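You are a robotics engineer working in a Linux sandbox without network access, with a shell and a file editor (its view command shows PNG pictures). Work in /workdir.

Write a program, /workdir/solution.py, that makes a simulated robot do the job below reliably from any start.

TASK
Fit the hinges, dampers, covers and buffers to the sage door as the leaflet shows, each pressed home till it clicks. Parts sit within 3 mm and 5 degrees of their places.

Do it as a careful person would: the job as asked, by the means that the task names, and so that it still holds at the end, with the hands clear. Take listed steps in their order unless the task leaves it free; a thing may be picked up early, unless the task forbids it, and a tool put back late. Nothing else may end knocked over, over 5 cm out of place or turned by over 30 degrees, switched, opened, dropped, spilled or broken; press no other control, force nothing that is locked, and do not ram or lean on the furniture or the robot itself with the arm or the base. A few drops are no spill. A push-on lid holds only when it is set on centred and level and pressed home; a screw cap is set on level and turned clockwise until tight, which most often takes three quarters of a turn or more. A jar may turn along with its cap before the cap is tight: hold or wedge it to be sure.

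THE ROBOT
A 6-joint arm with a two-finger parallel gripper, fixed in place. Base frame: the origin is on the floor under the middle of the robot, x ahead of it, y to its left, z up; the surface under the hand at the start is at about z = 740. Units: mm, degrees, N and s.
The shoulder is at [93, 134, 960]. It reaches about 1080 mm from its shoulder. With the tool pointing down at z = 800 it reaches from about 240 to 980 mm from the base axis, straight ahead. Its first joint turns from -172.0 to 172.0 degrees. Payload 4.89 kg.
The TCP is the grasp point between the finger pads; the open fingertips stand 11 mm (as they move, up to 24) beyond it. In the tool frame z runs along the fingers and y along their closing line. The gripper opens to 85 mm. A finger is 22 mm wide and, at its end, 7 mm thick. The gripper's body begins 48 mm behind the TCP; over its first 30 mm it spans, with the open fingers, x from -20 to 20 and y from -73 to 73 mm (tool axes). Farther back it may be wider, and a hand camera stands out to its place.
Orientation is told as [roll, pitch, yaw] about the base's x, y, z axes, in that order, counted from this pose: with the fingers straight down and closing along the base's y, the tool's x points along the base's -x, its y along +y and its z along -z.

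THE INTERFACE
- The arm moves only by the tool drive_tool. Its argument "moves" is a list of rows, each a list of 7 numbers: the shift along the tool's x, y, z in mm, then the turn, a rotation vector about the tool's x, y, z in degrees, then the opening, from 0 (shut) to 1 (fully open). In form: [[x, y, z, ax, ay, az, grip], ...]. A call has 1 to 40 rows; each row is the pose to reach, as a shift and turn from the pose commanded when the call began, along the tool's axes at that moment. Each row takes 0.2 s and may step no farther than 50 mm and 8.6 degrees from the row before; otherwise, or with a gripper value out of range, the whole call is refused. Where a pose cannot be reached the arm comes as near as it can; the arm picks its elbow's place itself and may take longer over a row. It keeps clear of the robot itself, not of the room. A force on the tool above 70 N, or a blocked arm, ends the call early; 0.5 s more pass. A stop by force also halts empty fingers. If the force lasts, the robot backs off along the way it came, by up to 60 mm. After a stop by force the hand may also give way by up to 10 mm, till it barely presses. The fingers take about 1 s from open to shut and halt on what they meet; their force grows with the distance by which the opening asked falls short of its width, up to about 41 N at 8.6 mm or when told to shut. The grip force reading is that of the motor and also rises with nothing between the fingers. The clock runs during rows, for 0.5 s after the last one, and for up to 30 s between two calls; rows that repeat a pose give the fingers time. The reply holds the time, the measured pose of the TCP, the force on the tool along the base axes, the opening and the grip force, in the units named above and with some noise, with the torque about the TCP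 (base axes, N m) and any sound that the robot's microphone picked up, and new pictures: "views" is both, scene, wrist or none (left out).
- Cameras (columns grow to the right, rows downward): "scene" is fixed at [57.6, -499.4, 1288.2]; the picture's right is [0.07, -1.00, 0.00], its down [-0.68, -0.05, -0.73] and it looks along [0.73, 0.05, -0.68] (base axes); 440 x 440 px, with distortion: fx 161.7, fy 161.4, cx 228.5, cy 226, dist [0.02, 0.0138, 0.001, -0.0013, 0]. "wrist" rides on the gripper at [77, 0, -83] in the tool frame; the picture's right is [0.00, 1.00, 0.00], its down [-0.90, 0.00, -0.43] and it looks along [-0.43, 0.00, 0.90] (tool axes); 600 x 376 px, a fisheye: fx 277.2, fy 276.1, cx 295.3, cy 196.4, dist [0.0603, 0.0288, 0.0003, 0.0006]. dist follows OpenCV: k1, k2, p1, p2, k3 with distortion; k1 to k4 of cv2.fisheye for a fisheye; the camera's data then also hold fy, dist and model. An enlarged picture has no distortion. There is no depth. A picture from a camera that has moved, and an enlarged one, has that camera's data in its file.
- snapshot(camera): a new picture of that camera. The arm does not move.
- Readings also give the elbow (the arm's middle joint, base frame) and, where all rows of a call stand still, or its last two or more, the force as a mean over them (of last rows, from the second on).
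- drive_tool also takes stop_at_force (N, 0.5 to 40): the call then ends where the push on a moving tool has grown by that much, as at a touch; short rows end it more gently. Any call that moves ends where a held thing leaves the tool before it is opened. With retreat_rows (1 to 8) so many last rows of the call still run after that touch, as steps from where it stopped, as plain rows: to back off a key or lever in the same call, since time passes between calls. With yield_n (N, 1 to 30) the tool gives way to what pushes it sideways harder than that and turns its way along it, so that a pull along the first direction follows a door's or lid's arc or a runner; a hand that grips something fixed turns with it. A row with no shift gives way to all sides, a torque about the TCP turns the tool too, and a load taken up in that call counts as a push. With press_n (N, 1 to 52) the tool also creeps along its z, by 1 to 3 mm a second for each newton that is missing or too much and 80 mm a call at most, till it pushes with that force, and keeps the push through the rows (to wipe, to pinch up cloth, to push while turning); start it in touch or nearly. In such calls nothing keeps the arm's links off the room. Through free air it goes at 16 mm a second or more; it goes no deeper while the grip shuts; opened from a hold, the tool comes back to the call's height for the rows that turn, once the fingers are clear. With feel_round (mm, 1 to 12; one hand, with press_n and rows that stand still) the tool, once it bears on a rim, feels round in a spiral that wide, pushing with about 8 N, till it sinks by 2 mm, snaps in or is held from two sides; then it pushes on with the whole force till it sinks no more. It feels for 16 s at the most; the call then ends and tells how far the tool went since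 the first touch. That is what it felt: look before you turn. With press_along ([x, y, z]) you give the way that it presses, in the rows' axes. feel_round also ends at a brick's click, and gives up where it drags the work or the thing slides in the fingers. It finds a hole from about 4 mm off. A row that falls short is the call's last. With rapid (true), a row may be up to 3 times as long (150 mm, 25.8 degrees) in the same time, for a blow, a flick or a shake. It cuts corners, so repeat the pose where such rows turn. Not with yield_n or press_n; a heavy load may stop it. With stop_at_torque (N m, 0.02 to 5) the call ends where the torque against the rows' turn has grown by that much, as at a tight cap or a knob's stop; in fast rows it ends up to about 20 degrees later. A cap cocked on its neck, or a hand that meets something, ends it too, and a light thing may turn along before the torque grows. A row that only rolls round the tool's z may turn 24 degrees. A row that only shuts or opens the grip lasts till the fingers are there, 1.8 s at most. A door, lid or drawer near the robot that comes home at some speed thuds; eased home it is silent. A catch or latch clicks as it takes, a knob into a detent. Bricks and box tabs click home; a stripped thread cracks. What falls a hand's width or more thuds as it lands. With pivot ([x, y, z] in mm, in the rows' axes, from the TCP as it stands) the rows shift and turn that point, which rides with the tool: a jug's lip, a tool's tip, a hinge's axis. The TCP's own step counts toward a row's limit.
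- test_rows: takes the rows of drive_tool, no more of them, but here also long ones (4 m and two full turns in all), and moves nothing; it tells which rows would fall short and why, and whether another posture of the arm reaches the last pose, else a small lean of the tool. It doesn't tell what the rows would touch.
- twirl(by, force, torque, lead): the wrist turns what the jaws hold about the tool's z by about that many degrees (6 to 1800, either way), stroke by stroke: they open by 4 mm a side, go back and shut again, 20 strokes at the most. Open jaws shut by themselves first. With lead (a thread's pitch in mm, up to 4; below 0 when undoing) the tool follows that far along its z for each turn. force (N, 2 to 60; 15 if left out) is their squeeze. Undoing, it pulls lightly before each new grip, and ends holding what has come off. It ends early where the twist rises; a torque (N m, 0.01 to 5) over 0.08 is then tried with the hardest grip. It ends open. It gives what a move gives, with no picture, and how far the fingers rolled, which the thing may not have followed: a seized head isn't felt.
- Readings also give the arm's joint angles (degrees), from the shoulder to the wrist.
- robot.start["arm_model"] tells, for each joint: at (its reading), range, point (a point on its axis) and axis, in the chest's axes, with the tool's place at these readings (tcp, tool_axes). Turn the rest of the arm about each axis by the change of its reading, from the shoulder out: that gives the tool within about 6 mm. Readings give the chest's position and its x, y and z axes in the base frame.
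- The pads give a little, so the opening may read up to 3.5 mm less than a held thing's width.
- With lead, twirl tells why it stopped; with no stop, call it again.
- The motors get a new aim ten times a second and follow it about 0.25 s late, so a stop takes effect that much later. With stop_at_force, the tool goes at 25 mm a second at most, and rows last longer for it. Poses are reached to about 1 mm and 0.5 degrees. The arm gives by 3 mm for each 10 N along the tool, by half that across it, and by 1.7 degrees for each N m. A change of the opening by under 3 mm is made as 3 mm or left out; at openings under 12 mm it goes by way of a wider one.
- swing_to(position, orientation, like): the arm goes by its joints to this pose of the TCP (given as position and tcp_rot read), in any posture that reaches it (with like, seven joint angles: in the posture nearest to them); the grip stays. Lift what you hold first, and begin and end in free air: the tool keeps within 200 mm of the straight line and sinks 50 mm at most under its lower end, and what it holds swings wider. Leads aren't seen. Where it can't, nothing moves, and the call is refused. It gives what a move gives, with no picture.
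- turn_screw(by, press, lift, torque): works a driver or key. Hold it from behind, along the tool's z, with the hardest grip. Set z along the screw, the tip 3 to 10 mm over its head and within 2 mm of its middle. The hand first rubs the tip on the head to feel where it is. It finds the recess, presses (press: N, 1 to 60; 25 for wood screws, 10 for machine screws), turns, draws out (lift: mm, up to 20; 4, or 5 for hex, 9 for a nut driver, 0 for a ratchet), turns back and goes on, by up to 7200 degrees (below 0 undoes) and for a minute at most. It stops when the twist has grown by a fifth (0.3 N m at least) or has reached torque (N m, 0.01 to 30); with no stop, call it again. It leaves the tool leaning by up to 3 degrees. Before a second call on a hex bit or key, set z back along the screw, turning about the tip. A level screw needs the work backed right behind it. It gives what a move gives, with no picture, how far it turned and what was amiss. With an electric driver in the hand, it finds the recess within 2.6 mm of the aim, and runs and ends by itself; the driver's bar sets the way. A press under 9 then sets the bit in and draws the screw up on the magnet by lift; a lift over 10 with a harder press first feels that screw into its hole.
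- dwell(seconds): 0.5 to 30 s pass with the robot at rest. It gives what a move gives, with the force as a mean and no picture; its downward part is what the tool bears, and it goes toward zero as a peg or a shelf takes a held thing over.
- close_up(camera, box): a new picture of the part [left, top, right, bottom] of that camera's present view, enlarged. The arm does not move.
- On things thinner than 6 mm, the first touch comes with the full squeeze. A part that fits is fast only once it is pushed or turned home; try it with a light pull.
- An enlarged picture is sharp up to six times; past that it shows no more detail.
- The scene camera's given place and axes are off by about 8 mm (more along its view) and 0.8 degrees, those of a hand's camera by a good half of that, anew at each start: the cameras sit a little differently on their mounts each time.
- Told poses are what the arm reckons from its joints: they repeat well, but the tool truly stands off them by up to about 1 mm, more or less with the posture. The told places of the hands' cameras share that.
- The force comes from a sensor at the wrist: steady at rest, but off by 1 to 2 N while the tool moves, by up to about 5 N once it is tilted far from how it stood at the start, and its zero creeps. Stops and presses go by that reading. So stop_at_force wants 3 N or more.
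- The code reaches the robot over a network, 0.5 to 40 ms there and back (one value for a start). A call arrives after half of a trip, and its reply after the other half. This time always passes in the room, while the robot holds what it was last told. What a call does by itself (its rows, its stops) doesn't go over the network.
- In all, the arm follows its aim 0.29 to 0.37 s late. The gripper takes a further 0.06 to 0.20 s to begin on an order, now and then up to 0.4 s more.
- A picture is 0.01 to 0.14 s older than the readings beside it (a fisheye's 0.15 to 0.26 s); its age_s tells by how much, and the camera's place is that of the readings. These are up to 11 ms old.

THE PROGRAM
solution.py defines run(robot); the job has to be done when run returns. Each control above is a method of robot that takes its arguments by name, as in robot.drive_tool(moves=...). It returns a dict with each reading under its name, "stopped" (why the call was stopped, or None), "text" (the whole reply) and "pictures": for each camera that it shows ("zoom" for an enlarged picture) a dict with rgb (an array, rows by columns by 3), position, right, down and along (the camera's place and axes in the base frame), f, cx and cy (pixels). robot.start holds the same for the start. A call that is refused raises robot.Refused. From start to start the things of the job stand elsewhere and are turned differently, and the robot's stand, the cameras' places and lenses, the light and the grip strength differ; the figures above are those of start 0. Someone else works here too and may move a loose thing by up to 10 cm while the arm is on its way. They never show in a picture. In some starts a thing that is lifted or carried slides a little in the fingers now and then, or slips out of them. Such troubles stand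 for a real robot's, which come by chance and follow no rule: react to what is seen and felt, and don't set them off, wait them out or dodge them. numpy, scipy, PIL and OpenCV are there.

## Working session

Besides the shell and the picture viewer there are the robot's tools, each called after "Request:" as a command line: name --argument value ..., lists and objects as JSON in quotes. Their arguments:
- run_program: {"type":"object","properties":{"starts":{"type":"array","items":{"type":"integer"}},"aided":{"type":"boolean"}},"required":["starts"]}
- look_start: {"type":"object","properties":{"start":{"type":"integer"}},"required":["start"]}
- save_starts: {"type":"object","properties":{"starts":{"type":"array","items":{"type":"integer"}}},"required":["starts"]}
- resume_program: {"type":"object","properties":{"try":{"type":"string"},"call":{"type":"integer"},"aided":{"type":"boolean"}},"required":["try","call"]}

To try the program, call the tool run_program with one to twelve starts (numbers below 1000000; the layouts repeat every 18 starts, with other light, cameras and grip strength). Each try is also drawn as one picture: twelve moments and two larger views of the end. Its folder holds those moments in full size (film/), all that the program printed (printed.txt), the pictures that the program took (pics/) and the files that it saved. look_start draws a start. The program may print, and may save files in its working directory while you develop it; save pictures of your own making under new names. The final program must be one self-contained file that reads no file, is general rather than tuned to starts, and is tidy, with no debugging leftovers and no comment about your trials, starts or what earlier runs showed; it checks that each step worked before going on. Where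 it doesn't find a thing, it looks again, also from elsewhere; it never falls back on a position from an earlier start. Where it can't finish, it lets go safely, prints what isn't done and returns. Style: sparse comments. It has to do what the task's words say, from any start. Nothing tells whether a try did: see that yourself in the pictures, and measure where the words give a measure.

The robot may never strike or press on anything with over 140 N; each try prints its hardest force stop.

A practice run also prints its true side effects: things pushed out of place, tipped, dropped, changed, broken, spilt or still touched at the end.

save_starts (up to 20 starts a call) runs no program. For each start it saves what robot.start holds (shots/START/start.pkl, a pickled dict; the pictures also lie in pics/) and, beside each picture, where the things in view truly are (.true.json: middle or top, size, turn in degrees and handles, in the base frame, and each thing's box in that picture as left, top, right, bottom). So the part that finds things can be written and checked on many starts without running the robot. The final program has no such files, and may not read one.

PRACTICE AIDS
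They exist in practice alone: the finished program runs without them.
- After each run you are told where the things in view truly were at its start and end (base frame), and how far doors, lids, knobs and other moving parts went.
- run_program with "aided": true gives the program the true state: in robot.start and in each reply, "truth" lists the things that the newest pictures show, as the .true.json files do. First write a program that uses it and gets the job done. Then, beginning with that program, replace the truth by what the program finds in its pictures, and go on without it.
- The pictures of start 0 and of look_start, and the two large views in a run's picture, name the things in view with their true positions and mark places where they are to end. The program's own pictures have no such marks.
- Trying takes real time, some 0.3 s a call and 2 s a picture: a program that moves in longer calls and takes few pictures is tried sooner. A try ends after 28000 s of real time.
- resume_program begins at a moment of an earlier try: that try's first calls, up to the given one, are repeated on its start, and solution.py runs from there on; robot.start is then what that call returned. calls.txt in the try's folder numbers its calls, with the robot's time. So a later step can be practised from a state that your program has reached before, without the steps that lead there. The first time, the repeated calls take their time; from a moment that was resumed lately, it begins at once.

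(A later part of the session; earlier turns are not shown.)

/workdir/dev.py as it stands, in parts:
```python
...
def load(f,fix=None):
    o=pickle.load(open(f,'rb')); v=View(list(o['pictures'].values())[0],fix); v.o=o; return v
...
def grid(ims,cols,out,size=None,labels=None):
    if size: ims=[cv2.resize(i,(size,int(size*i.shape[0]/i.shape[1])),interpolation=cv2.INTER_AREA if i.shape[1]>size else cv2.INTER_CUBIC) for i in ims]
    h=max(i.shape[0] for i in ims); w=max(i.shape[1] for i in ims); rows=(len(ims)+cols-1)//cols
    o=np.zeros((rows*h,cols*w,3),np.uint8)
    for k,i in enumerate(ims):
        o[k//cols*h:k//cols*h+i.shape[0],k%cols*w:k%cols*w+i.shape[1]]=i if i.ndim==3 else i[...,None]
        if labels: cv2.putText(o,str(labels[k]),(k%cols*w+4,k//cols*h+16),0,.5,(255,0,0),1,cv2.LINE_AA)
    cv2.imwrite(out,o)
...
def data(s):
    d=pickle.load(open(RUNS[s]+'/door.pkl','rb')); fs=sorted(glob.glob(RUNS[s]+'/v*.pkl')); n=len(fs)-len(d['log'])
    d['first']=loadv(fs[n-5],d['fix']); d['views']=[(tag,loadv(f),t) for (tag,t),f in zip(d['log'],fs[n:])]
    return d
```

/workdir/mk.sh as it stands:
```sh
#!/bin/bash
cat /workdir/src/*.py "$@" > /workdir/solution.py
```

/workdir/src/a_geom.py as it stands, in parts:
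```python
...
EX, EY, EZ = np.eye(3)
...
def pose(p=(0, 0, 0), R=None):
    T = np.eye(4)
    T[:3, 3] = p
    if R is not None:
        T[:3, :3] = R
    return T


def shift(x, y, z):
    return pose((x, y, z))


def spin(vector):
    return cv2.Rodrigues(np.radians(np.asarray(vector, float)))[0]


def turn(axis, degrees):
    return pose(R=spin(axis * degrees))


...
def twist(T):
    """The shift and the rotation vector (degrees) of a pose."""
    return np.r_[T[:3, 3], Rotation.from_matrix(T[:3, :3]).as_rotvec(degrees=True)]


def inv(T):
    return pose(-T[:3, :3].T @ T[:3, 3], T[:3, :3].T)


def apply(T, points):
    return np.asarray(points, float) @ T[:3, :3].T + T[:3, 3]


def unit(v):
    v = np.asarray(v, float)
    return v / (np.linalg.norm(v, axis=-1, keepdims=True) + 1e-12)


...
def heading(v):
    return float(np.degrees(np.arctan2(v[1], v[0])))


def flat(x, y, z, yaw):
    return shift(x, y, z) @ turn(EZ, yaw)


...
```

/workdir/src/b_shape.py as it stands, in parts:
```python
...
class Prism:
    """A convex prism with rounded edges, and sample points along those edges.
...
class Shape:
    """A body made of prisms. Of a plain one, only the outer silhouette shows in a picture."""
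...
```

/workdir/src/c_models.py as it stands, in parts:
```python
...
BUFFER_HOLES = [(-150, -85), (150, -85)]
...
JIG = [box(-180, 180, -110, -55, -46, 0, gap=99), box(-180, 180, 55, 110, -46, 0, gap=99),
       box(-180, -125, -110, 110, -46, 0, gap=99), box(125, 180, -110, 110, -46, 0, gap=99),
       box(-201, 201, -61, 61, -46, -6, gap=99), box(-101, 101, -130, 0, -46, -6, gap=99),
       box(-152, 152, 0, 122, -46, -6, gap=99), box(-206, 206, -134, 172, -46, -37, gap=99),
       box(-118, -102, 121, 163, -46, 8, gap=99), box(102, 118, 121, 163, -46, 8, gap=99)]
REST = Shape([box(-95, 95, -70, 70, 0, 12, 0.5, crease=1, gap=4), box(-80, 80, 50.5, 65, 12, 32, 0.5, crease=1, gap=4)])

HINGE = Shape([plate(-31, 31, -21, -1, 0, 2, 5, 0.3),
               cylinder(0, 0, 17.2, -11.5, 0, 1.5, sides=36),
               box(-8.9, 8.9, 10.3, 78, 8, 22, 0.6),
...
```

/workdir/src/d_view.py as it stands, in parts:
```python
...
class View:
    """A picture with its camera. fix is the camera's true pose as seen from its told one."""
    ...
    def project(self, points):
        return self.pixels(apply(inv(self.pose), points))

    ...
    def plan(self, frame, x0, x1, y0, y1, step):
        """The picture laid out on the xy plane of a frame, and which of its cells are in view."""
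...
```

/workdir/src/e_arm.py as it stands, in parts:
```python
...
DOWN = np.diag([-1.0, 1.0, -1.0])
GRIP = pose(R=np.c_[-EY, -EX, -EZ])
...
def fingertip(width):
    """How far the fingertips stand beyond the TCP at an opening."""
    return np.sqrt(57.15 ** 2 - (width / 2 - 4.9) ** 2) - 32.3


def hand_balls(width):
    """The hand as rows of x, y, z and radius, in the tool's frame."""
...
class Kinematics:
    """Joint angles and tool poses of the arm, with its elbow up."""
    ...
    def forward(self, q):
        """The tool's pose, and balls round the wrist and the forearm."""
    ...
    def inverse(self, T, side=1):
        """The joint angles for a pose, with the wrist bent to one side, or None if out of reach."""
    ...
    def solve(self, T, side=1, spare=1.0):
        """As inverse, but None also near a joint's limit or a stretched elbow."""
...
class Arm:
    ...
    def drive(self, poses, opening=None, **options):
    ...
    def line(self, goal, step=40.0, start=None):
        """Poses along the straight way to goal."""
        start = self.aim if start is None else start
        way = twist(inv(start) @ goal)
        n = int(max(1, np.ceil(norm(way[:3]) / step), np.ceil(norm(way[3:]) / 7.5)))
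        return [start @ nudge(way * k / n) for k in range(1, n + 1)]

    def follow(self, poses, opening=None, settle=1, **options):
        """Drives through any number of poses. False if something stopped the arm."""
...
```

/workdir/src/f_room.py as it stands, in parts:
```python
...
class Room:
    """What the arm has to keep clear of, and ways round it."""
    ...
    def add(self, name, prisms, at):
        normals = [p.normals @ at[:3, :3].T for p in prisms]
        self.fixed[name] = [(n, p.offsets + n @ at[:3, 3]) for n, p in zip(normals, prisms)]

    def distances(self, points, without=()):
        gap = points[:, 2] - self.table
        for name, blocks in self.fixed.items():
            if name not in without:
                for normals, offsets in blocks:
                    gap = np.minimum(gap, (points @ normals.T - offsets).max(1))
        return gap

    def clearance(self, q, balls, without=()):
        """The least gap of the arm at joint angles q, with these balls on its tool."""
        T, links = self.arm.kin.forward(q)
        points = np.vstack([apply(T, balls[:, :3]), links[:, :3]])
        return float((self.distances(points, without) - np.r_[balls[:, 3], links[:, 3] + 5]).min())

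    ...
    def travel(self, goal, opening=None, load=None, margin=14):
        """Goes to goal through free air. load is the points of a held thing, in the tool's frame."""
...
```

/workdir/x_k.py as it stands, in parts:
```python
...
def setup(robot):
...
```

View /workdir/view/s1.png

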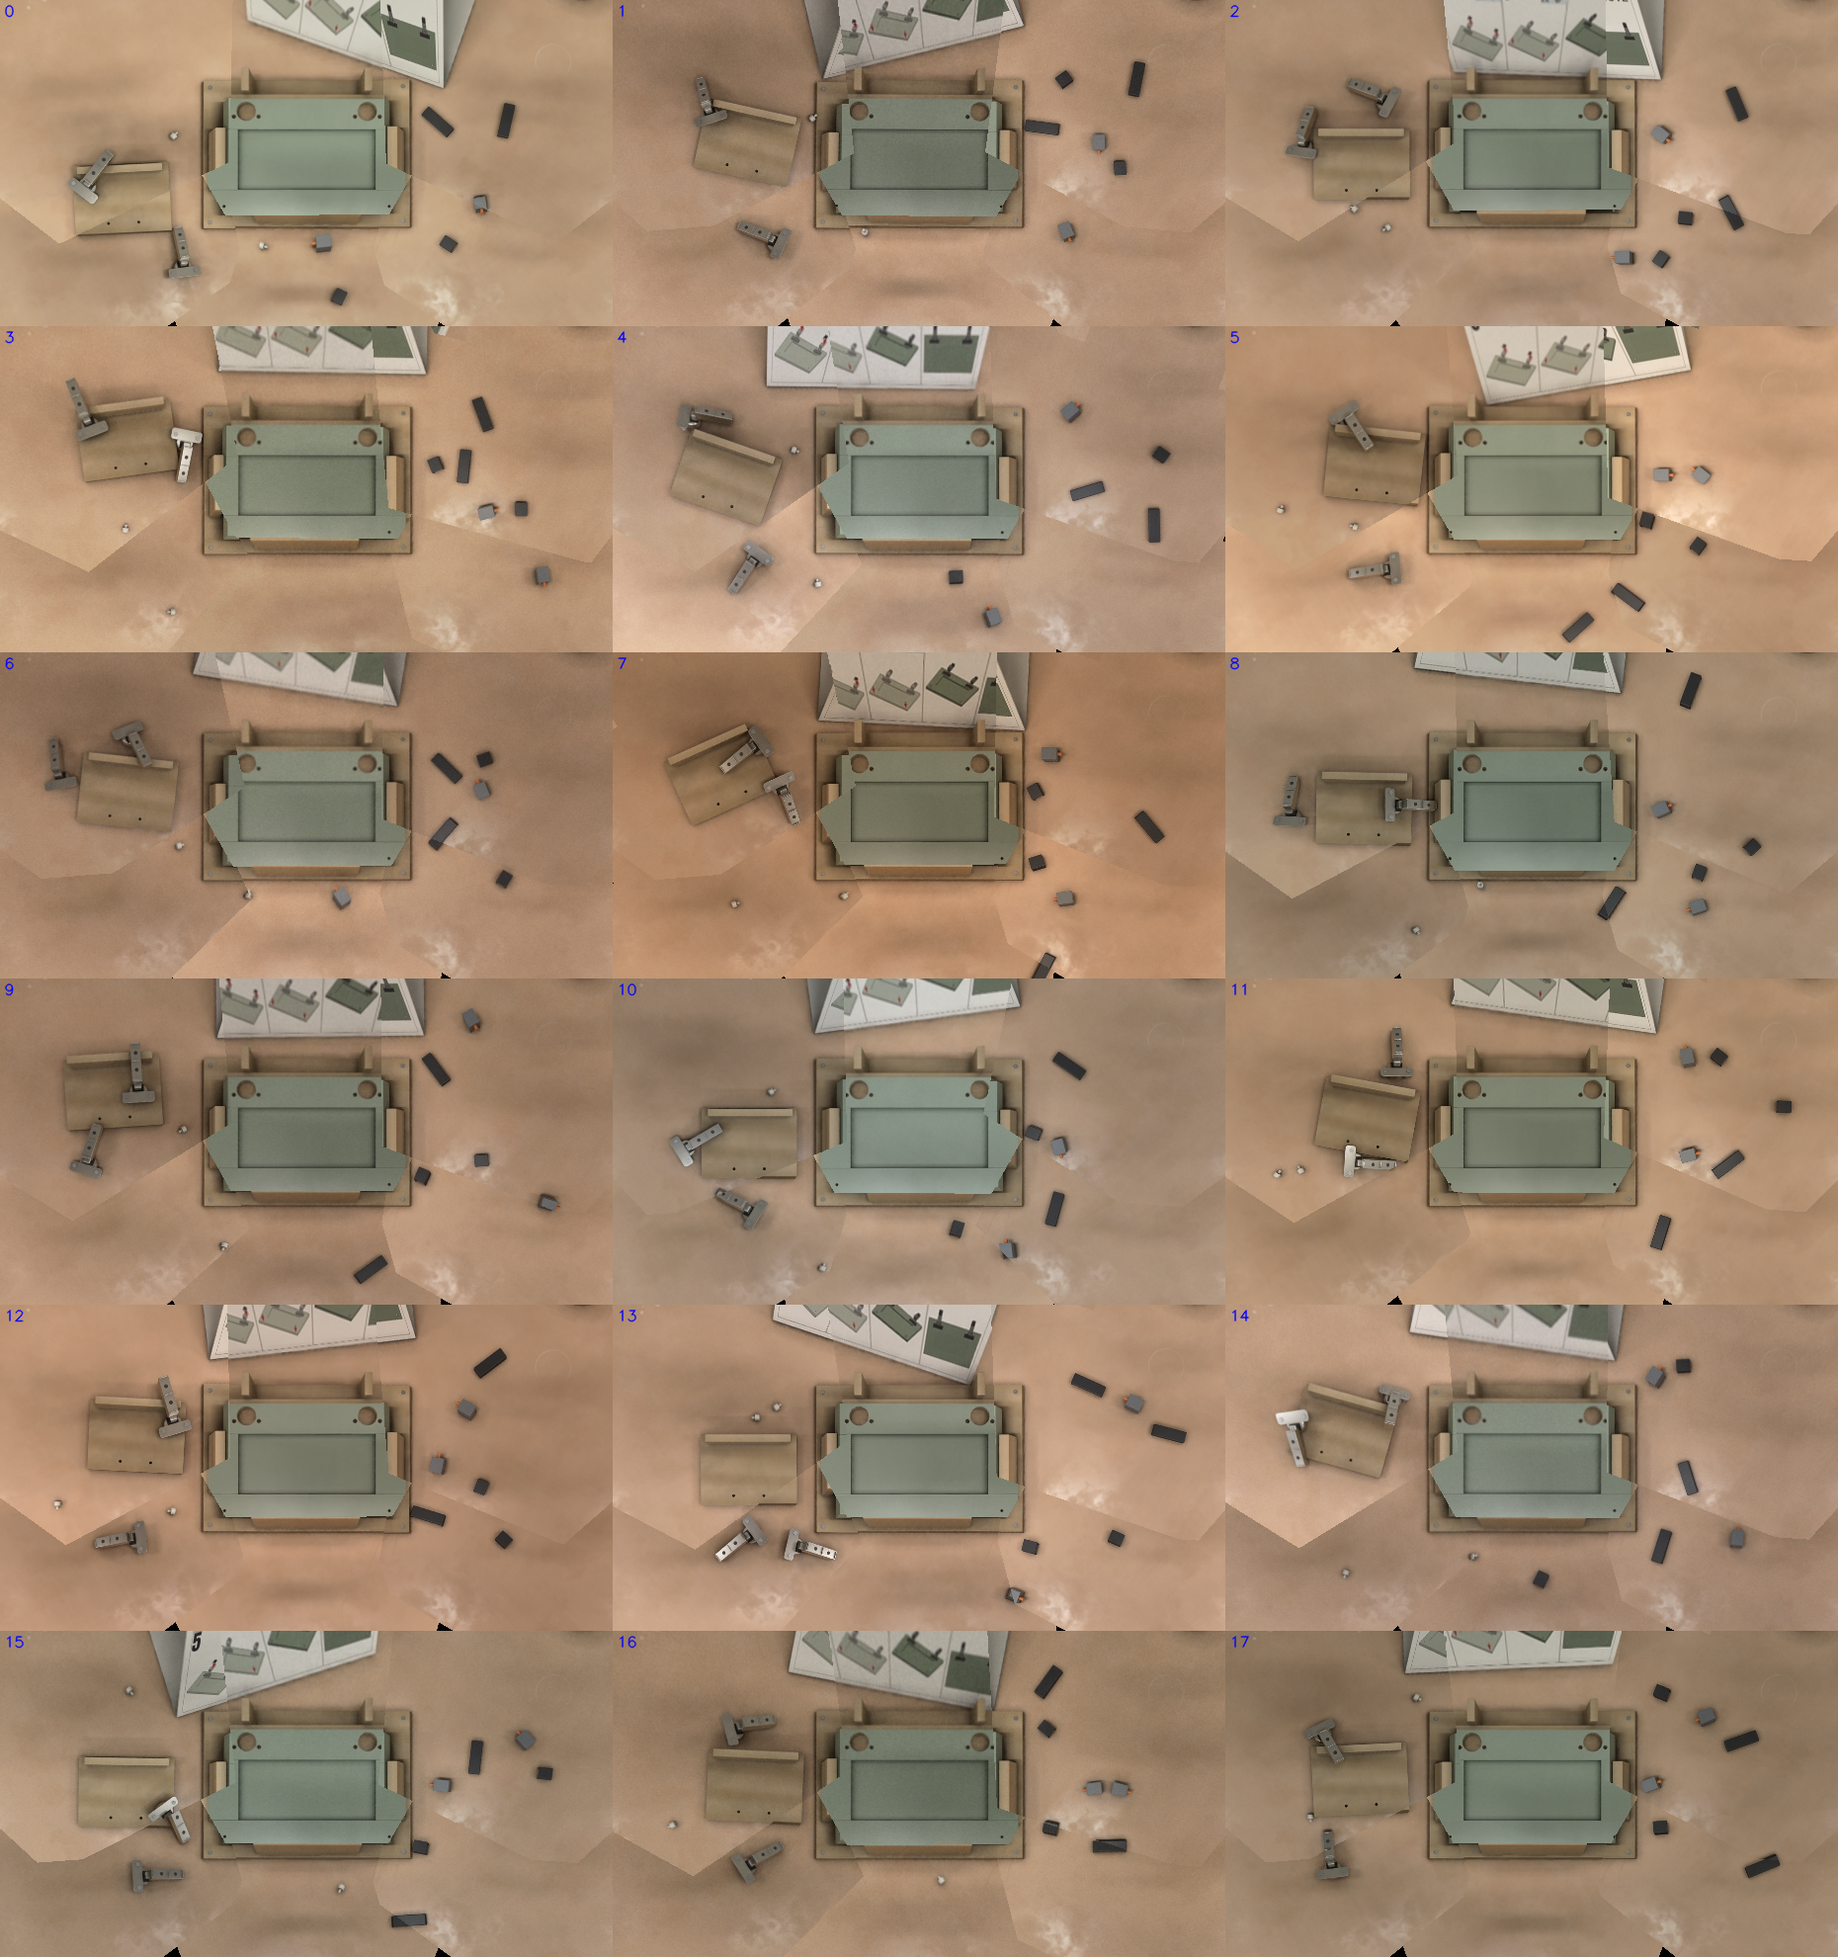

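```bash
cd /workdir && cat > t6.py <<'E'
from dev import *
ims=[]
for w in (0,30,60,100):
    v=load(f'runs/007_start4/fs{w}.pkl'); T=pose(v.o['p'],v.o['R']); 
    print(w,twist(inv(T)@v.pose),v.f,v.size)
    ims.append(v.rgb[...,::-1])
grid(ims,4,'view/s1.png',480)
E
python3 t6.py
```

```text
Traceback (most recent call last):
  File "/workdir/t6.py", line 4, in <module>
    v=load(f'runs/007_start4/fs{w}.pkl'); T=pose(v.o['p'],v.o['R']);
                                                 ~~~^^^^^
KeyError: 'p'
```

```bash
cd /workdir && grep -n "fs\|fing" runs/007_start4/solution.py | head; cat > t6.py <<'E'
from dev import *
ims=[]
for w in (0,30,60,100):
    v=load(f'runs/007_start4/fs{w}.pkl'); o=pickle.load(open(f'runs/007_start4/fing{w}.pkl','rb')); print(o.keys()); T=pose(o['p'],o['R']); 
    print(w,twist(inv(T)@v.pose),v.f,v.size)
    ims.append(v.rgb[...,::-1])
grid(ims,4,'view/s1.png',480)
E
python3 t6.py
```

```text
136:        a.shot(f'fing{int(g*100)}',[150,76,450,376])
138:        a.shot(f'fs{int(g*100)}',[int(u-36),int(v-36),int(u+36),int(v+36)],'scene')
dict_keys(['stopped', 'text', '1.63 times; it has an f, cx and cy of its own', 'truth', 'pictures'])Traceback (most recent call last):
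  File "/workdir/t6.py", line 4, in <module>
    v=load(f'runs/007_start4/fs{w}.pkl'); o=pickle.load(open(f'runs/007_start4/fing{w}.pkl','rb')); print(o.keys()); T=pose(o['p'],o['R']);
                                                                                                                            ~^^^^^
KeyError: 'p'
```

```bash
cd /workdir && cat > t6.py <<'E'
from dev import *
ims=[]
for s in (0,1,7,15):
    d=data(s)
    tag,v,t=[x for x in d['views'] if x[0]=='leaflet'][0]
    o=[o for o in d['seen'] if o['name']=='hinge leaflet'][0]; print(o)
    F=flat(*o['centre'][:2],740,o['yaw'])
    for v in (v,d['views'][0][1]):
        im=v.rgb[...,::-1].copy()
        for P in ([[-210,-96.5,0],[210,-96.5,0],[210,96.5,0],[-210,96.5,0]],[[-210,-96.5,0],[210,-96.5,0],[210,38,265],[-210,38,265]]):
            cv2.polylines(im,[v.project(apply(F,P)).astype(np.int32)],True,(0,0,255),1)
        ims.append(im)
grid(ims,4,'view/s1.png',480)
E
python3 t6.py
```

```text
{'name': 'hinge leaflet', 'centre': [695.0, -852.0, 873.0], 'size': [420.0, 193.0, 265.0], 'yaw': -154.0, 'tilt': 0, 'foot_top_z': [740.0, 1005.0]}
{'name': 'hinge leaflet', 'centre': [697.0, 720.0, 873.0], 'size': [420.0, 193.0, 265.0], 'yaw': -31.0, 'tilt': 0, 'foot_top_z': [740.0, 1005.0]}
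{'name': 'hinge leaflet', 'centre': [962.0, 91.0, 873.0], 'size': [420.0, 193.0, 265.0], 'yaw': -93.0, 'tilt': 0, 'foot_top_z': [740.0, 1005.0]}
{'name': 'hinge leaflet', 'centre': [1045.0, 92.0, 873.0], 'size': [420.0, 193.0, 265.0], 'yaw': -72.0, 'tilt': 0, 'foot_top_z': [740.0, 1005.0]}
```

View /workdir/view/s1.png

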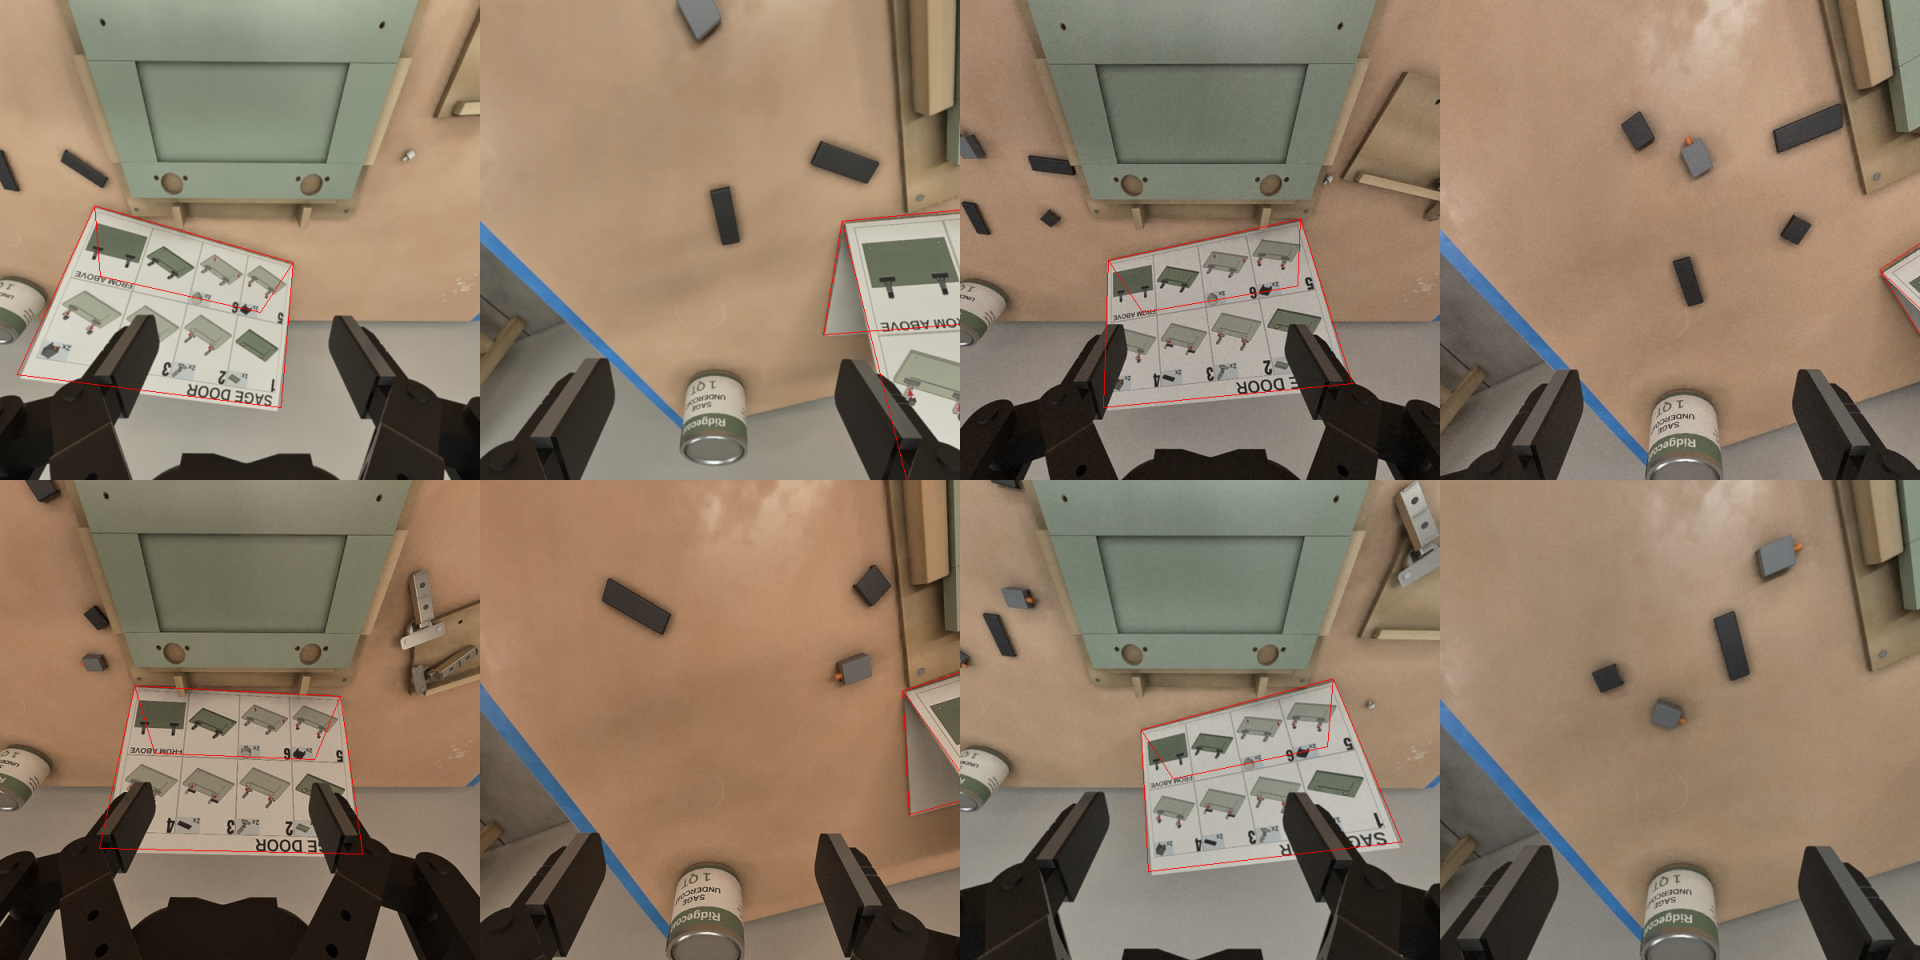

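```bash
cd /workdir && cat >> src/c_models.py <<'E'
E
python3 - <<'E'
s=open('/workdir/src/c_models.py').read()
s=s.replace("\nHINGE = Shape","LEAFLET = Shape([Prism([(-96.5, 0), (96.5, 0), (38, 265)], -210, 210, at=pose(R=np.c_[EY, EZ, EX]), gap=10)])\n\nHINGE = Shape")
open('/workdir/src/c_models.py','w').write(s)
E
cat >> dev.py <<'E'
class FakeArm:
    def __init__(s,start):
        s.kin=Kinematics(start); s.side=1
def room_of(s):
    d=data(s); arm=FakeArm(pickle.load(open('/workdir/shots/4/start.pkl','rb'))); room=Room(arm); room.add('jig',JIG,d['door'])
    for o in d['seen']:
        if o['name']=='hinge rest': room.add('rest',REST.prisms,flat(*o['centre'][:2],740,o['yaw']))
        if o['name']=='hinge leaflet': room.add('leaflet',LEAFLET.prisms,flat(*o['centre'][:2],740,o['yaw']))
    return d,arm,room
E
cat > t6.py <<'E'
from dev import *
balls=hand_balls(12.4); balls=balls[balls[:,2]<-20]
for s in range(18):
    d,arm,room=room_of(s); D=d['door']; line=f'{s:2d} '
    for h in BUFFER_HOLES:
        for phi in (6,10):
            ok=[]
            for az in range(-180,180,5):
                T=D@shift(*h,1.5)@turn(EZ,az)@pose(R=np.c_[EZ,-EY,EX])@turn(EY,-phi)@shift(10,0,4-fingertip(12.4))
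                q=arm.kin.solve(T,1)
                if q is not None:
                    c=room.clearance(q,balls)
                    if c>3: ok.append((az,round(c),round(q[4])))
            line+=f' | {ok[0]}..{ok[-1]} {max(o[1] for o in ok)}' if ok else ' | none'
    print(line)
print(T[:3,:3])
E
python3 t6.py
```

```text
 0  | none | none | (140, 4, 12)..(145, 5, 16) 5 | (140, 3, 14)..(145, 4, 18) 4
 1  | none | none | (140, 4, 15)..(145, 5, 19) 5 | (140, 3, 17)..(145, 4, 20) 4
 2  | none | none | (140, 4, 9)..(145, 5, 12) 5 | (140, 3, 12)..(145, 4, 15) 4
 3  | none | (35, 4, 167)..(35, 4, 167) 4 | (140, 4, 6)..(145, 5, 9) 5 | (140, 3, 10)..(145, 4, 11) 4
 4  | none | none | (140, 4, 9)..(145, 5, 13) 5 | (140, 3, 12)..(145, 4, 15) 4
 5  | none | none | (140, 4, 6)..(145, 5, 9) 5 | (140, 3, 10)..(145, 4, 12) 4
 6  | none | none | (140, 4, 13)..(145, 5, 17) 5 | (140, 3, 15)..(145, 4, 18) 4
 7  | none | none | (140, 4, 13)..(145, 5, 17) 5 | (140, 3, 15)..(145, 4, 18) 4
 8  | none | none | (140, 4, 6)..(145, 5, 9) 5 | (140, 3, 10)..(145, 4, 12) 4
 9  | none | none | (140, 4, 9)..(145, 5, 12) 5 | (140, 3, 12)..(145, 4, 15) 4
10  | none | none | (140, 4, 24)..(145, 5, 28) 5 | (140, 3, 25)..(145, 4, 29) 4
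11  | none | none | (140, 4, 8)..(145, 5, 12) 5 | (140, 3, 11)..(145, 4, 14) 4
12  | none | none | (140, 4, 9)..(145, 5, 13) 5 | (140, 3, 12)..(145, 4, 15) 4
13  | none | none | (140, 4, 9)..(145, 5, 13) 5 | (140, 3, 12)..(145, 4, 15) 4
14  | none | none | (140, 4, 9)..(145, 5, 12) 5 | (140, 3, 12)..(145, 4, 14) 4
15  | none | none | (140, 4, 15)..(145, 5, 19) 5 | (140, 3, 17)..(145, 4, 20) 4
16  | none | none | (140, 4, 6)..(145, 5, 9) 5 | (140, 3, 10)..(145, 4, 12) 4
17  | none | none | (140, 4, 19)..(145, 5, 23) 5 | (140, 3, 21)..(145, 4, 24) 4
[[ 0.02  1.    0.09]
 [ 0.17 -0.09  0.98]
 [ 0.98  0.   -0.17]]
```

```bash
cd /workdir && cat > t6.py <<'E'
from dev import *
balls=hand_balls(12.4); balls=balls[balls[:,2]<-20]
d,arm,room=room_of(4); D=d['door']
for h in BUFFER_HOLES:
  for az in range(-40,221,10):
    T=D@shift(*h,1.5)@turn(EZ,az)@pose(R=np.c_[EZ,-EY,EX])@turn(EY,-8)@shift(10,0,4-fingertip(12.4))
    out=f'{az} '
    for side in (1,-1):
        q=arm.kin.inverse(T,side)
        if q is not None:
            _,links=arm.kin.forward(q); P=np.vstack([apply(T,balls[:,:3]),links[:,:3]]); c=room.distances(P)-np.r_[balls[:,3],links[:,3]+5]
            out+=f' | {q.round()} {c.min():.0f} {np.vstack([balls,links])[c.argmin()].round()}'
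    print(out)
E
python3 t6.py
```

```text
-40 
-30 
-20  | [ 32.  81.  22.  24. 128.  -6.] -1 [ -5. -23. -23.  14.]
-10  | [ 34.  74.  37.  33. 136.  -8.] -1 [ -5. -23. -23.  14.]
0  | [ 36.  69.  50.  42. 143. -11.] -1 [ -5. -23. -23.  14.]
10  | [ 38.  63.  62.  51. 151. -15.] -1 [ -5.  23. -23.  14.] | [  38.   92.   29.  228. -151.  165.] -74 [580. 575. 723.  52.]
20  | [ 39.  58.  74.  65. 159. -22.] -1 [ -5.  23. -23.  14.] | [  39.   87.   42.  241. -159.  158.] -70 [545. 571. 727.  52.]
30  | [ 40.  53.  87.  89. 167. -38.] 3 [ -5.  23. -23.  14.] | [  40.   82.   50.  260. -167.  142.] -54 [523. 570. 743.  52.]
40  | [ 41.  56. 101. 152. 172. -85.] 4 [ -5. -23. -23.  14.] | [  41.   74.   57.  -54. -172.   95.] 4 [ -5. -23. -23.  14.]
50  | [  40.   66.   98.  214.  167. -141.] -52 [344. 418. 745.  52.] | [  40.   57.   80.    7. -167.   39.] 1 [ -5. -23. -23.  14.]
60  | [  39.   67.  100.  236.  158. -160.] -71 [342. 402. 726.  52.] | [  39.   48.   95.   32. -158.   20.] -1 [ -5. -23. -23.  14.]
70  | [  37.   67.  105.  248.  146. -168.] -75 [333. 371. 722.  52.] | [  37.   44.  106.   45. -146.   12.] -1 [ -5. -23. -23.  14.]
80  | [  33.   67.  111.  257.  132. -173.] -77 [326. 332. 720.  52.] | [  33.   40.  114.   53. -132.    7.] -1 [ -5. -23. -23.  14.]
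90  | [  28.   67.  116.  264.  117. -176.] -77 [324. 291. 720.  52.] | [  28.   38.  121.   59. -117.    4.] 4 [ -5.  23. -23.  14.]
100  | [  21.   67.  120.  269.  101. -178.] -78 [329. 248. 719.  52.] | [  21.   36.  126.   64. -101.    2.] -1 [ -5.  23. -23.  14.]
110  | [ 14.  68. 122. 272.  84. 179.] -78 [340. 207. 719.  52.] | [ 14.  35. 129.  66. -84.  -1.] -1 [ -5.  23. -23.  14.]
120  | [  6.  68. 123. 273.  66. 176.] -77 [358. 168. 720.  52.] | [  6.  35. 130.  66. -66.  -4.] -1 [ -5.  23. -23.  14.]
130  | [ -0.  68. 123. 270.  50. 173.] -77 [380. 133. 720.  52.] | [ -0.  35. 128.  63. -50.  -7.] -1 [ -5.  23. -23.  14.]
140  | [ -5.  67. 121. 264.  36. 169.] -75 [406. 103. 722.  52.] | [ -5.  37. 124.  57. -36. -11.] -8 [   0.    0. -100.   42.]
150  | [ -8.  66. 118. 253.  23. 161.] -71 [430.  81. 726.  52.] | [ -8.  40. 116.  45. -23. -19.] -8 [   0.    0. -100.   42.]
160  | [-10.  64. 118. 232.  13. 141.] -53 [439.  69. 744.  52.] | [-10.  46. 105.  22. -13. -39.] -23 [-50.   7. -86.  10.]
170  | [-10.  51. 122. 168.   8.  86.] -27 [-50.  -7. -86.  10.] | [-10.  62.  87. -36.  -8. -94.] -27 [-50.  -7. -86.  10.]
180  | [-10.  44. 111. 103.  13.  38.] -33 [-50.   7. -86.  10.] | [ -10.   71.   81.  280.  -13. -142.] -61 [670.  28. 743.  52.]
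190  | [-9. 47. 99. 79. 21. 22.] -28 [-50.  -7. -86.  10.] | [  -9.   74.   75.  262.  -21. -158.] -69 [690.  38. 728.  52.]
200  | [-7. 51. 88. 66. 28. 15.] -27 [-50.  -7. -86.  10.] | [  -7.   77.   67.  251.  -28. -165.] -74 [722.  52. 723.  52.]
210  | [-5. 56. 78. 57. 36. 11.] -27 [-50.  -7. -86.  10.] | [  -5.   81.   57.  241.  -36. -169.] -75 [756.  73. 722.  52.]
220  | [-3. 60. 67. 49. 43.  9.] -27 [-50.  -7. -86.  10.] | [  -3.   86.   45.  232.  -43. -171.] -76 [789. 101. 721.  52.]
-40  | [  5.  63.  62.  46. 134.  -8.] -27 [-50.  -7. -86.  10.] | [   5.   89.   38.  228. -134.  172.] -77 [788. 200. 720.  52.]
-30  | [  8.  59.  70.  52. 142. -10.] -27 [-50.  -7. -86.  10.] | [   8.   85.   47.  235. -142.  170.] -76 [754. 228. 721.  52.]
-20  | [ 10.  55.  78.  60. 149. -14.] -27 [-50.  -7. -86.  10.] | [  10.   81.   56.  243. -149.  166.] -74 [719. 249. 723.  52.]
-10  | [ 11.  51.  88.  71. 157. -20.] -28 [-50.   7. -86.  10.] | [  11.   78.   64.  253. -157.  160.] -71 [685. 263. 726.  52.]
0  | [ 13.  48.  99.  90. 165. -32.] -33 [-50.  -7. -86.  10.] | [  13.   75.   70.  268. -165.  148.] -73 [682. 140. 749.  58.]
10  | [ 13.  49. 112. 139. 171. -68.] -27 [-50.  -7. -86.  10.] | [  13.   69.   74.  -58. -171.  112.] -51 [658. 279. 791.  52.]
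20  | [  13.   62.  112.  215.  169. -131.] -39 [426. 223. 758.  52.] | [  13.   53.   91.    5. -169.   49.] -23 [-50.  -7. -86.  10.]
30  | [  12.   66.  111.  243.  160. -157.] -69 [424. 214. 728.  52.] | [  12.   44.  107.   36. -160.   23.] -8 [   0.    0. -100.   42.]
40  | [   9.   67.  116.  257.  148. -167.] -75 [403. 193. 722.  52.] | [   9.   39.  117.   51. -148.   13.] -8 [   0.    0. -100.   42.]
50  | [   5.   67.  121.  267.  135. -172.] -77 [379. 164. 720.  52.] | [   5.   36.  125.   60. -135.    8.] -1 [ -5. -23. -23.  14.]
60  | [  -1.   69.  126.  276.  119. -176.] -77 [357. 129. 720.  52.] | [  -1.   34.  133.   67. -119.    4.] -1 [ -5. -23. -23.  14.]
70  | [  -9.   71.  130.  282.  101. -178.] -78 [340.  90. 719.  52.] | [  -9.   32.  138.   72. -101.    2.] -1 [ -5. -23. -23.  14.]
80  | [-19.  72. 133. -73.  81. 179.] -78 [329.  49. 719.  52.] | [-19.  32. 142.  75. -81.  -1.] -1 [ -5. -23. -23.  14.]
90  | [-29.  73. 134. -73.  62. 176.] -77 [325.   8. 720.  52.] | [-29.  32. 143.  75. -62.  -4.] 4 [ -5.  23. -23.  14.]
100  | [-37.  72. 133. -76.  44. 172.] -76 [326. -32. 721.  52.] | [-37.  32. 141.  71. -44.  -8.] -1 [ -5.  23. -23.  14.]
110  | [-42.  71. 132. 276.  29. 165.] -74 [332. -67. 723.  52.] | [-42.  34. 136.  62. -29. -15.] -1 [ -5.  23. -23.  14.]
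120  | [-46.  68. 131. 260.  16. 151.] -64 [336. -90. 733.  52.] | [-46.  37. 127.  45. -16. -29.] -1 [ -5.  23. -23.  14.]
130  | [-47.  60. 136. 217.   9. 112.] -6 [ 241. -192.  797.   58.] | [-47.  49. 112.   2.  -9. -68.] 1 [ -5.  23. -23.  14.]
140  | [-46.  40. 133. 133.  10.  50.] 4 [ -5.  23. -23.  14.] | [ -46.   64.  102.  -54.  -10. -130.] -37 [ 495. -264.  760.   52.]
150  | [-45.  39. 121.  98.  17.  27.] 3 [ -5. -23. -23.  14.] | [ -45.   67.   97.  283.  -17. -153.] -65 [ 509. -263.  732.   52.]
160  | [-43.  42. 111.  82.  25.  18.] -1 [ -5. -23. -23.  14.] | [ -43.   70.   91.  270.  -25. -162.] -72 [ 540. -270.  725.   52.]
170  | [-41.  45. 102.  72.  32.  13.] -1 [ -5. -23. -23.  14.] | [ -41.   72.   84.  261.  -32. -167.] -75 [ 578. -275.  722.   52.]
180  | [-39.  49.  93.  65.  39.  10.] -1 [ -5. -23. -23.  14.] | [ -39.   74.   76.  253.  -39. -170.] -76 [ 620. -275.  721.   52.]
190  | [-36.  53.  84.  58.  46.   8.] -1 [ -5.  23. -23.  14.] | [ -36.   77.   67.  245.  -46. -172.] -77 [ 663. -268.  720.   52.]
200  | [-33.  56.  76.  52.  53.   6.] -1 [ -5.  23. -23.  14.] | [ -33.   81.   58.  239.  -53. -174.] -77 [ 706. -254.  720.   52.]
210  | [-29.  60.  68.  47.  60.   5.] -1 [ -5.  23. -23.  14.] | [ -29.   84.   49.  232.  -60. -175.] -77 [ 746. -233.  720.   52.]
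220  | [-26.  63.  60.  42.  67.   3.] -2 [   0.    0. -100.   42.] | [ -26.   88.   39.  226.  -67. -177.] -77 [ 782. -206.  720.   52.]
```

```bash
cd /workdir && cat > x3.py <<'E'
def run(robot):
    arm,room,door=setup(robot)
    for w in (0,12,18,24,45,58,68,76,85):
        spot=door@shift(0,80,fingertip(w))@GRIP
        room.travel(spot@shift(0,0,-12),w)
        arm.follow(arm.line(spot@shift(0,0,8),2),stop_at_force=4); z=arm.tool[2,3]
        arm.drive([arm.aim]*4,press_n=8)
        print(w,arm.width,round(z-door[2,3],2),round(arm.tool[2,3]-door[2,3],2),round(fingertip(arm.width),2))
        arm.follow(arm.line(arm.aim@shift(0,0,-20)))
    for name,yaw,w,away in (('outer',90,24,45),('side',0,24,30)):
      for depth in (3,8,13,18,24,32):
        T=door@shift(150,-110-away,fingertip(w)-depth)@turn(EZ,yaw)@GRIP
        room.travel(T,w,margin=3)
        arm.follow(arm.line(door@shift(0,away,0)@inv(door)@T,2),stop_at_force=3)
        print(name,depth,round(-110-apply(inv(door),arm.tool[:3,3])[1],1),arm.width,arm.force)
        arm.follow(arm.line(T))
    cam=View(robot.start['pictures']['scene']); c=cam.pose[:3,3]
    p=c+unit(np.array([400,100,1150])-c)*330; p[2]=c[2]-60
    az=heading(p-c); print(c,p)
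    for yaw,ws in ((0,(12,45,85)),(90,(12,)),(-90,(85,))):
        for w in ws:
            try: room.travel(pose(p,spin(EZ*(az+yaw))@DOWN),w)
            except Trouble as e: print(yaw,e); continue
            u,v=cam.project(apply(arm.tool,[0,0,-55]))[0]
            o=robot.close_up(camera='scene',box=[int(max(0,u-50)),int(max(0,v-50)),int(max(0,u-50))+100,int(max(0,v-50))+100]); o['tool']=arm.tool; o['w']=arm.width
            pickle.dump(o,open(f'hand{yaw}_{w}.pkl','wb'))
E
./mk.sh x_dev.py x_k.py x3.py; python3 - <<'E'
import pickle,numpy as np
for s in range(18):
    o=pickle.load(open(f'/workdir/shots/{s}/start.pkl','rb'))['pictures']['scene']; print(s,np.round(o['position']),np.round(o['along'],2))
E
```

```text
0 [  58. -499. 1288.] [ 0.73  0.05 -0.68]
1 [ 401.  648. 1445.] [ 0.08 -0.24 -0.97]
2 [ 402.  496. 1446.] [ 0.24 -0.37 -0.9 ]
3 [ 226.  646. 1447.] [ 0.52 -0.4  -0.76]
4 [ 225.  497. 1447.] [ 0.5  -0.29 -0.82]
5 [ 405. -642. 1290.] [ 0.45  0.75 -0.49]
6 [  58.  646. 1450.] [ 0.77 -0.43 -0.47]
7 [  58. -496. 1290.] [ 0.74  0.39 -0.55]
8 [  56.  499. 1447.] [ 0.57 -0.12 -0.81]
9 [ 226.  644. 1289.] [ 0.58 -0.57 -0.58]
10 [  56. -496. 1448.] [ 0.62  0.39 -0.69]
11 [ 224. -492. 1290.] [ 0.4   0.76 -0.52]
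12 [ 404.  494. 1288.] [ 0.41 -0.58 -0.7 ]
13 [ 403. -641. 1291.] [ 0.28  0.86 -0.43]
14 [ 226.  495. 1448.] [ 0.53 -0.43 -0.73]
15 [ 226.  644. 1449.] [ 0.59 -0.55 -0.59]
16 [ 226.  644. 1449.] [ 0.56 -0.55 -0.62]
17 [ 402.  643. 1448.] [ 0.21 -0.67 -0.71]
```

```bash
cd /workdir && sed -i 's/p=c+unit(np.array(\[400,100,1150\])-c)\*330; p\[2\]=c\[2\]-60/p=c+np.array([330,130,-170])/' x3.py && ./mk.sh x_dev.py x_k.py x3.py
```

```text
(no output)
```

Request:
run_program --starts '[7]' --aided true

```text
start 7: the program ran to its end; ended at 151 s after 96 calls; force stops 0; side effects: none; picture: runs/018_start7/film.png
truly, at the start (base frame, mm): press-in hinge middle [714.0, 373.0, 759.0], turned 115.0 degrees; press-in hinge middle [802.0, 456.0, 765.0], turned 36.0 degrees; cup cover middle [659.0, -365.0, 744.0], turned -140.0 degrees; cup cover middle [372.0, -150.0, 744.0], turned -27.0 degrees; hinge damper middle [804.0, -171.0, 750.0], turned -1.0 degrees; hinge damper middle [513.0, -193.0, 750.0], turned -172.0 degrees; arm cover middle [587.0, -138.0, 745.0], turned 18.0 degrees; door buffer middle [505.0, 472.0, 746.0], turned 109.0 degrees; door buffer middle [522.0, 252.0, 746.0], turned 132.0 degrees
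truly, at the end (base frame, mm): press-in hinge middle [714.0, 373.0, 759.0], turned 115.0 degrees; press-in hinge middle [802.0, 456.0, 765.0], turned 36.0 degrees; cup cover middle [659.0, -365.0, 744.0], turned -140.0 degrees; cup cover middle [372.0, -150.0, 744.0], turned -27.0 degrees; hinge damper middle [804.0, -171.0, 750.0], turned -1.0 degrees; hinge damper middle [513.0, -193.0, 750.0], turned -172.0 degrees; arm cover middle [731.0, -135.0, 745.0], turned -62.0 degrees; arm cover middle [587.0, -138.0, 745.0], turned 18.0 degrees
felt 785.0604487197169
[684.78 100.64 785.06  -0.    -0.   -90.04] [ 4.99 -0.35 -4.81 -0.1   0.3  -0.18] 0.9755881047492233
0 0.0 24.74 24.64 24.64
12 12.0 25.14 25.04 24.84
18 18.0 25.04 24.94 24.7
24 24.0 24.84 24.74 24.41
45 45.2 22.44 22.44 22.04
58 58.4 19.94 19.84 19.43
68 68.4 17.64 17.44 16.77
76 76.8 15.14 14.74 14.0
85 85.6 11.74 11.54 10.48
outer 3 16.9 24.4 [-2.1 -0.3  0.1]
outer 8 23.5 24.4 [-1.5  0.   0.2]
outer 13 24.4 24.0 [-1.6 -0.1 -0.5]
outer 18 24.6 24.0 [-1.6 -0.1 -0.1]
outer 24 24.4 24.0 [-1.7  0.  -0.1]
outer 32 25.1 24.0 [-1.7 -0.2 -0.1]
side 3 10.0 24.4 [-0.6  0.6  0.2]
side 8 10.0 24.4 [-0.8  0.  -0.3]
side 13 9.8 24.4 [-0.8  0.1 -0.4]
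side 18 9.9 24.4 [-1.   0.  -0.4]
side 24 10.0 24.4 [-0.6  0.1 -0.4]
side 32 10.0 24.4 [-1.2  0.3  0. ]
[  57.7 -495.9 1289.7] [ 387.7 -365.9 1119.7]
```

```bash
cd /workdir && sed -i 's/return np.sqrt(57.15 \*\* 2 - (width \/ 2 - 4.9) \*\* 2) - 32.3/return np.sqrt(57.15 ** 2 - (width \/ 2 - 6) ** 2) - 33/' src/e_arm.py && cat > t6.py <<'E'
from dev import *
ims=[]
for f in sorted(glob.glob('runs/018_start7/hand*.pkl')):
    v=load(f); T=v.o['tool']; w=v.o['w']; print(f,twist(inv(T)@v.pose))
    side='hand0' not in f
    F=T@(pose(R=np.c_[EX,EZ,-EY]) if side else pose(R=np.c_[EY,EZ,EX]))
    e=apply(inv(F),v.pose[:3,3]); F=F@shift(0,0,np.sign(e[2])*(w/2+7 if side else 11))
    rgb,seen=v.plan(F,-110,110,-150,50,1/3); im=(255*(rgb[...,::-1]/255.)**.5).astype(np.uint8).copy()
    for k in range(-110,111,10): cv2.line(im,((k+110)*3,0),((k+110)*3,600),(0,0,255) if k%50==0 else (255,200,0),1)
    for k in range(-150,51,10): cv2.line(im,(0,(k+150)*3),(660,(k+150)*3),(0,0,255) if k%50==0 else (255,200,0),1)
    ims.append(cv2.addWeighted(im,.35,(255*(rgb[...,::-1]/255.)**.5).astype(np.uint8),.65,0))
grid(ims,3,'view/s1.png')
E
python3 t6.py
```

```text
runs/018_start7/hand-90_85.pkl [  -1.84 -355.18 -169.97    5.14   82.8   153.35]
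runs/018_start7/hand0_12.pkl [ 354.89    2.14 -171.31   42.39  -46.86  -87.72]
runs/018_start7/hand0_45.pkl [ 354.89    2.14 -171.31   42.39  -46.86  -87.72]
runs/018_start7/hand0_85.pkl [ 354.89    2.14 -171.31   42.39  -46.86  -87.72]
runs/018_start7/hand90_12.pkl [   0.14  355.5  -168.56   56.74   -3.06   -6.13]
```

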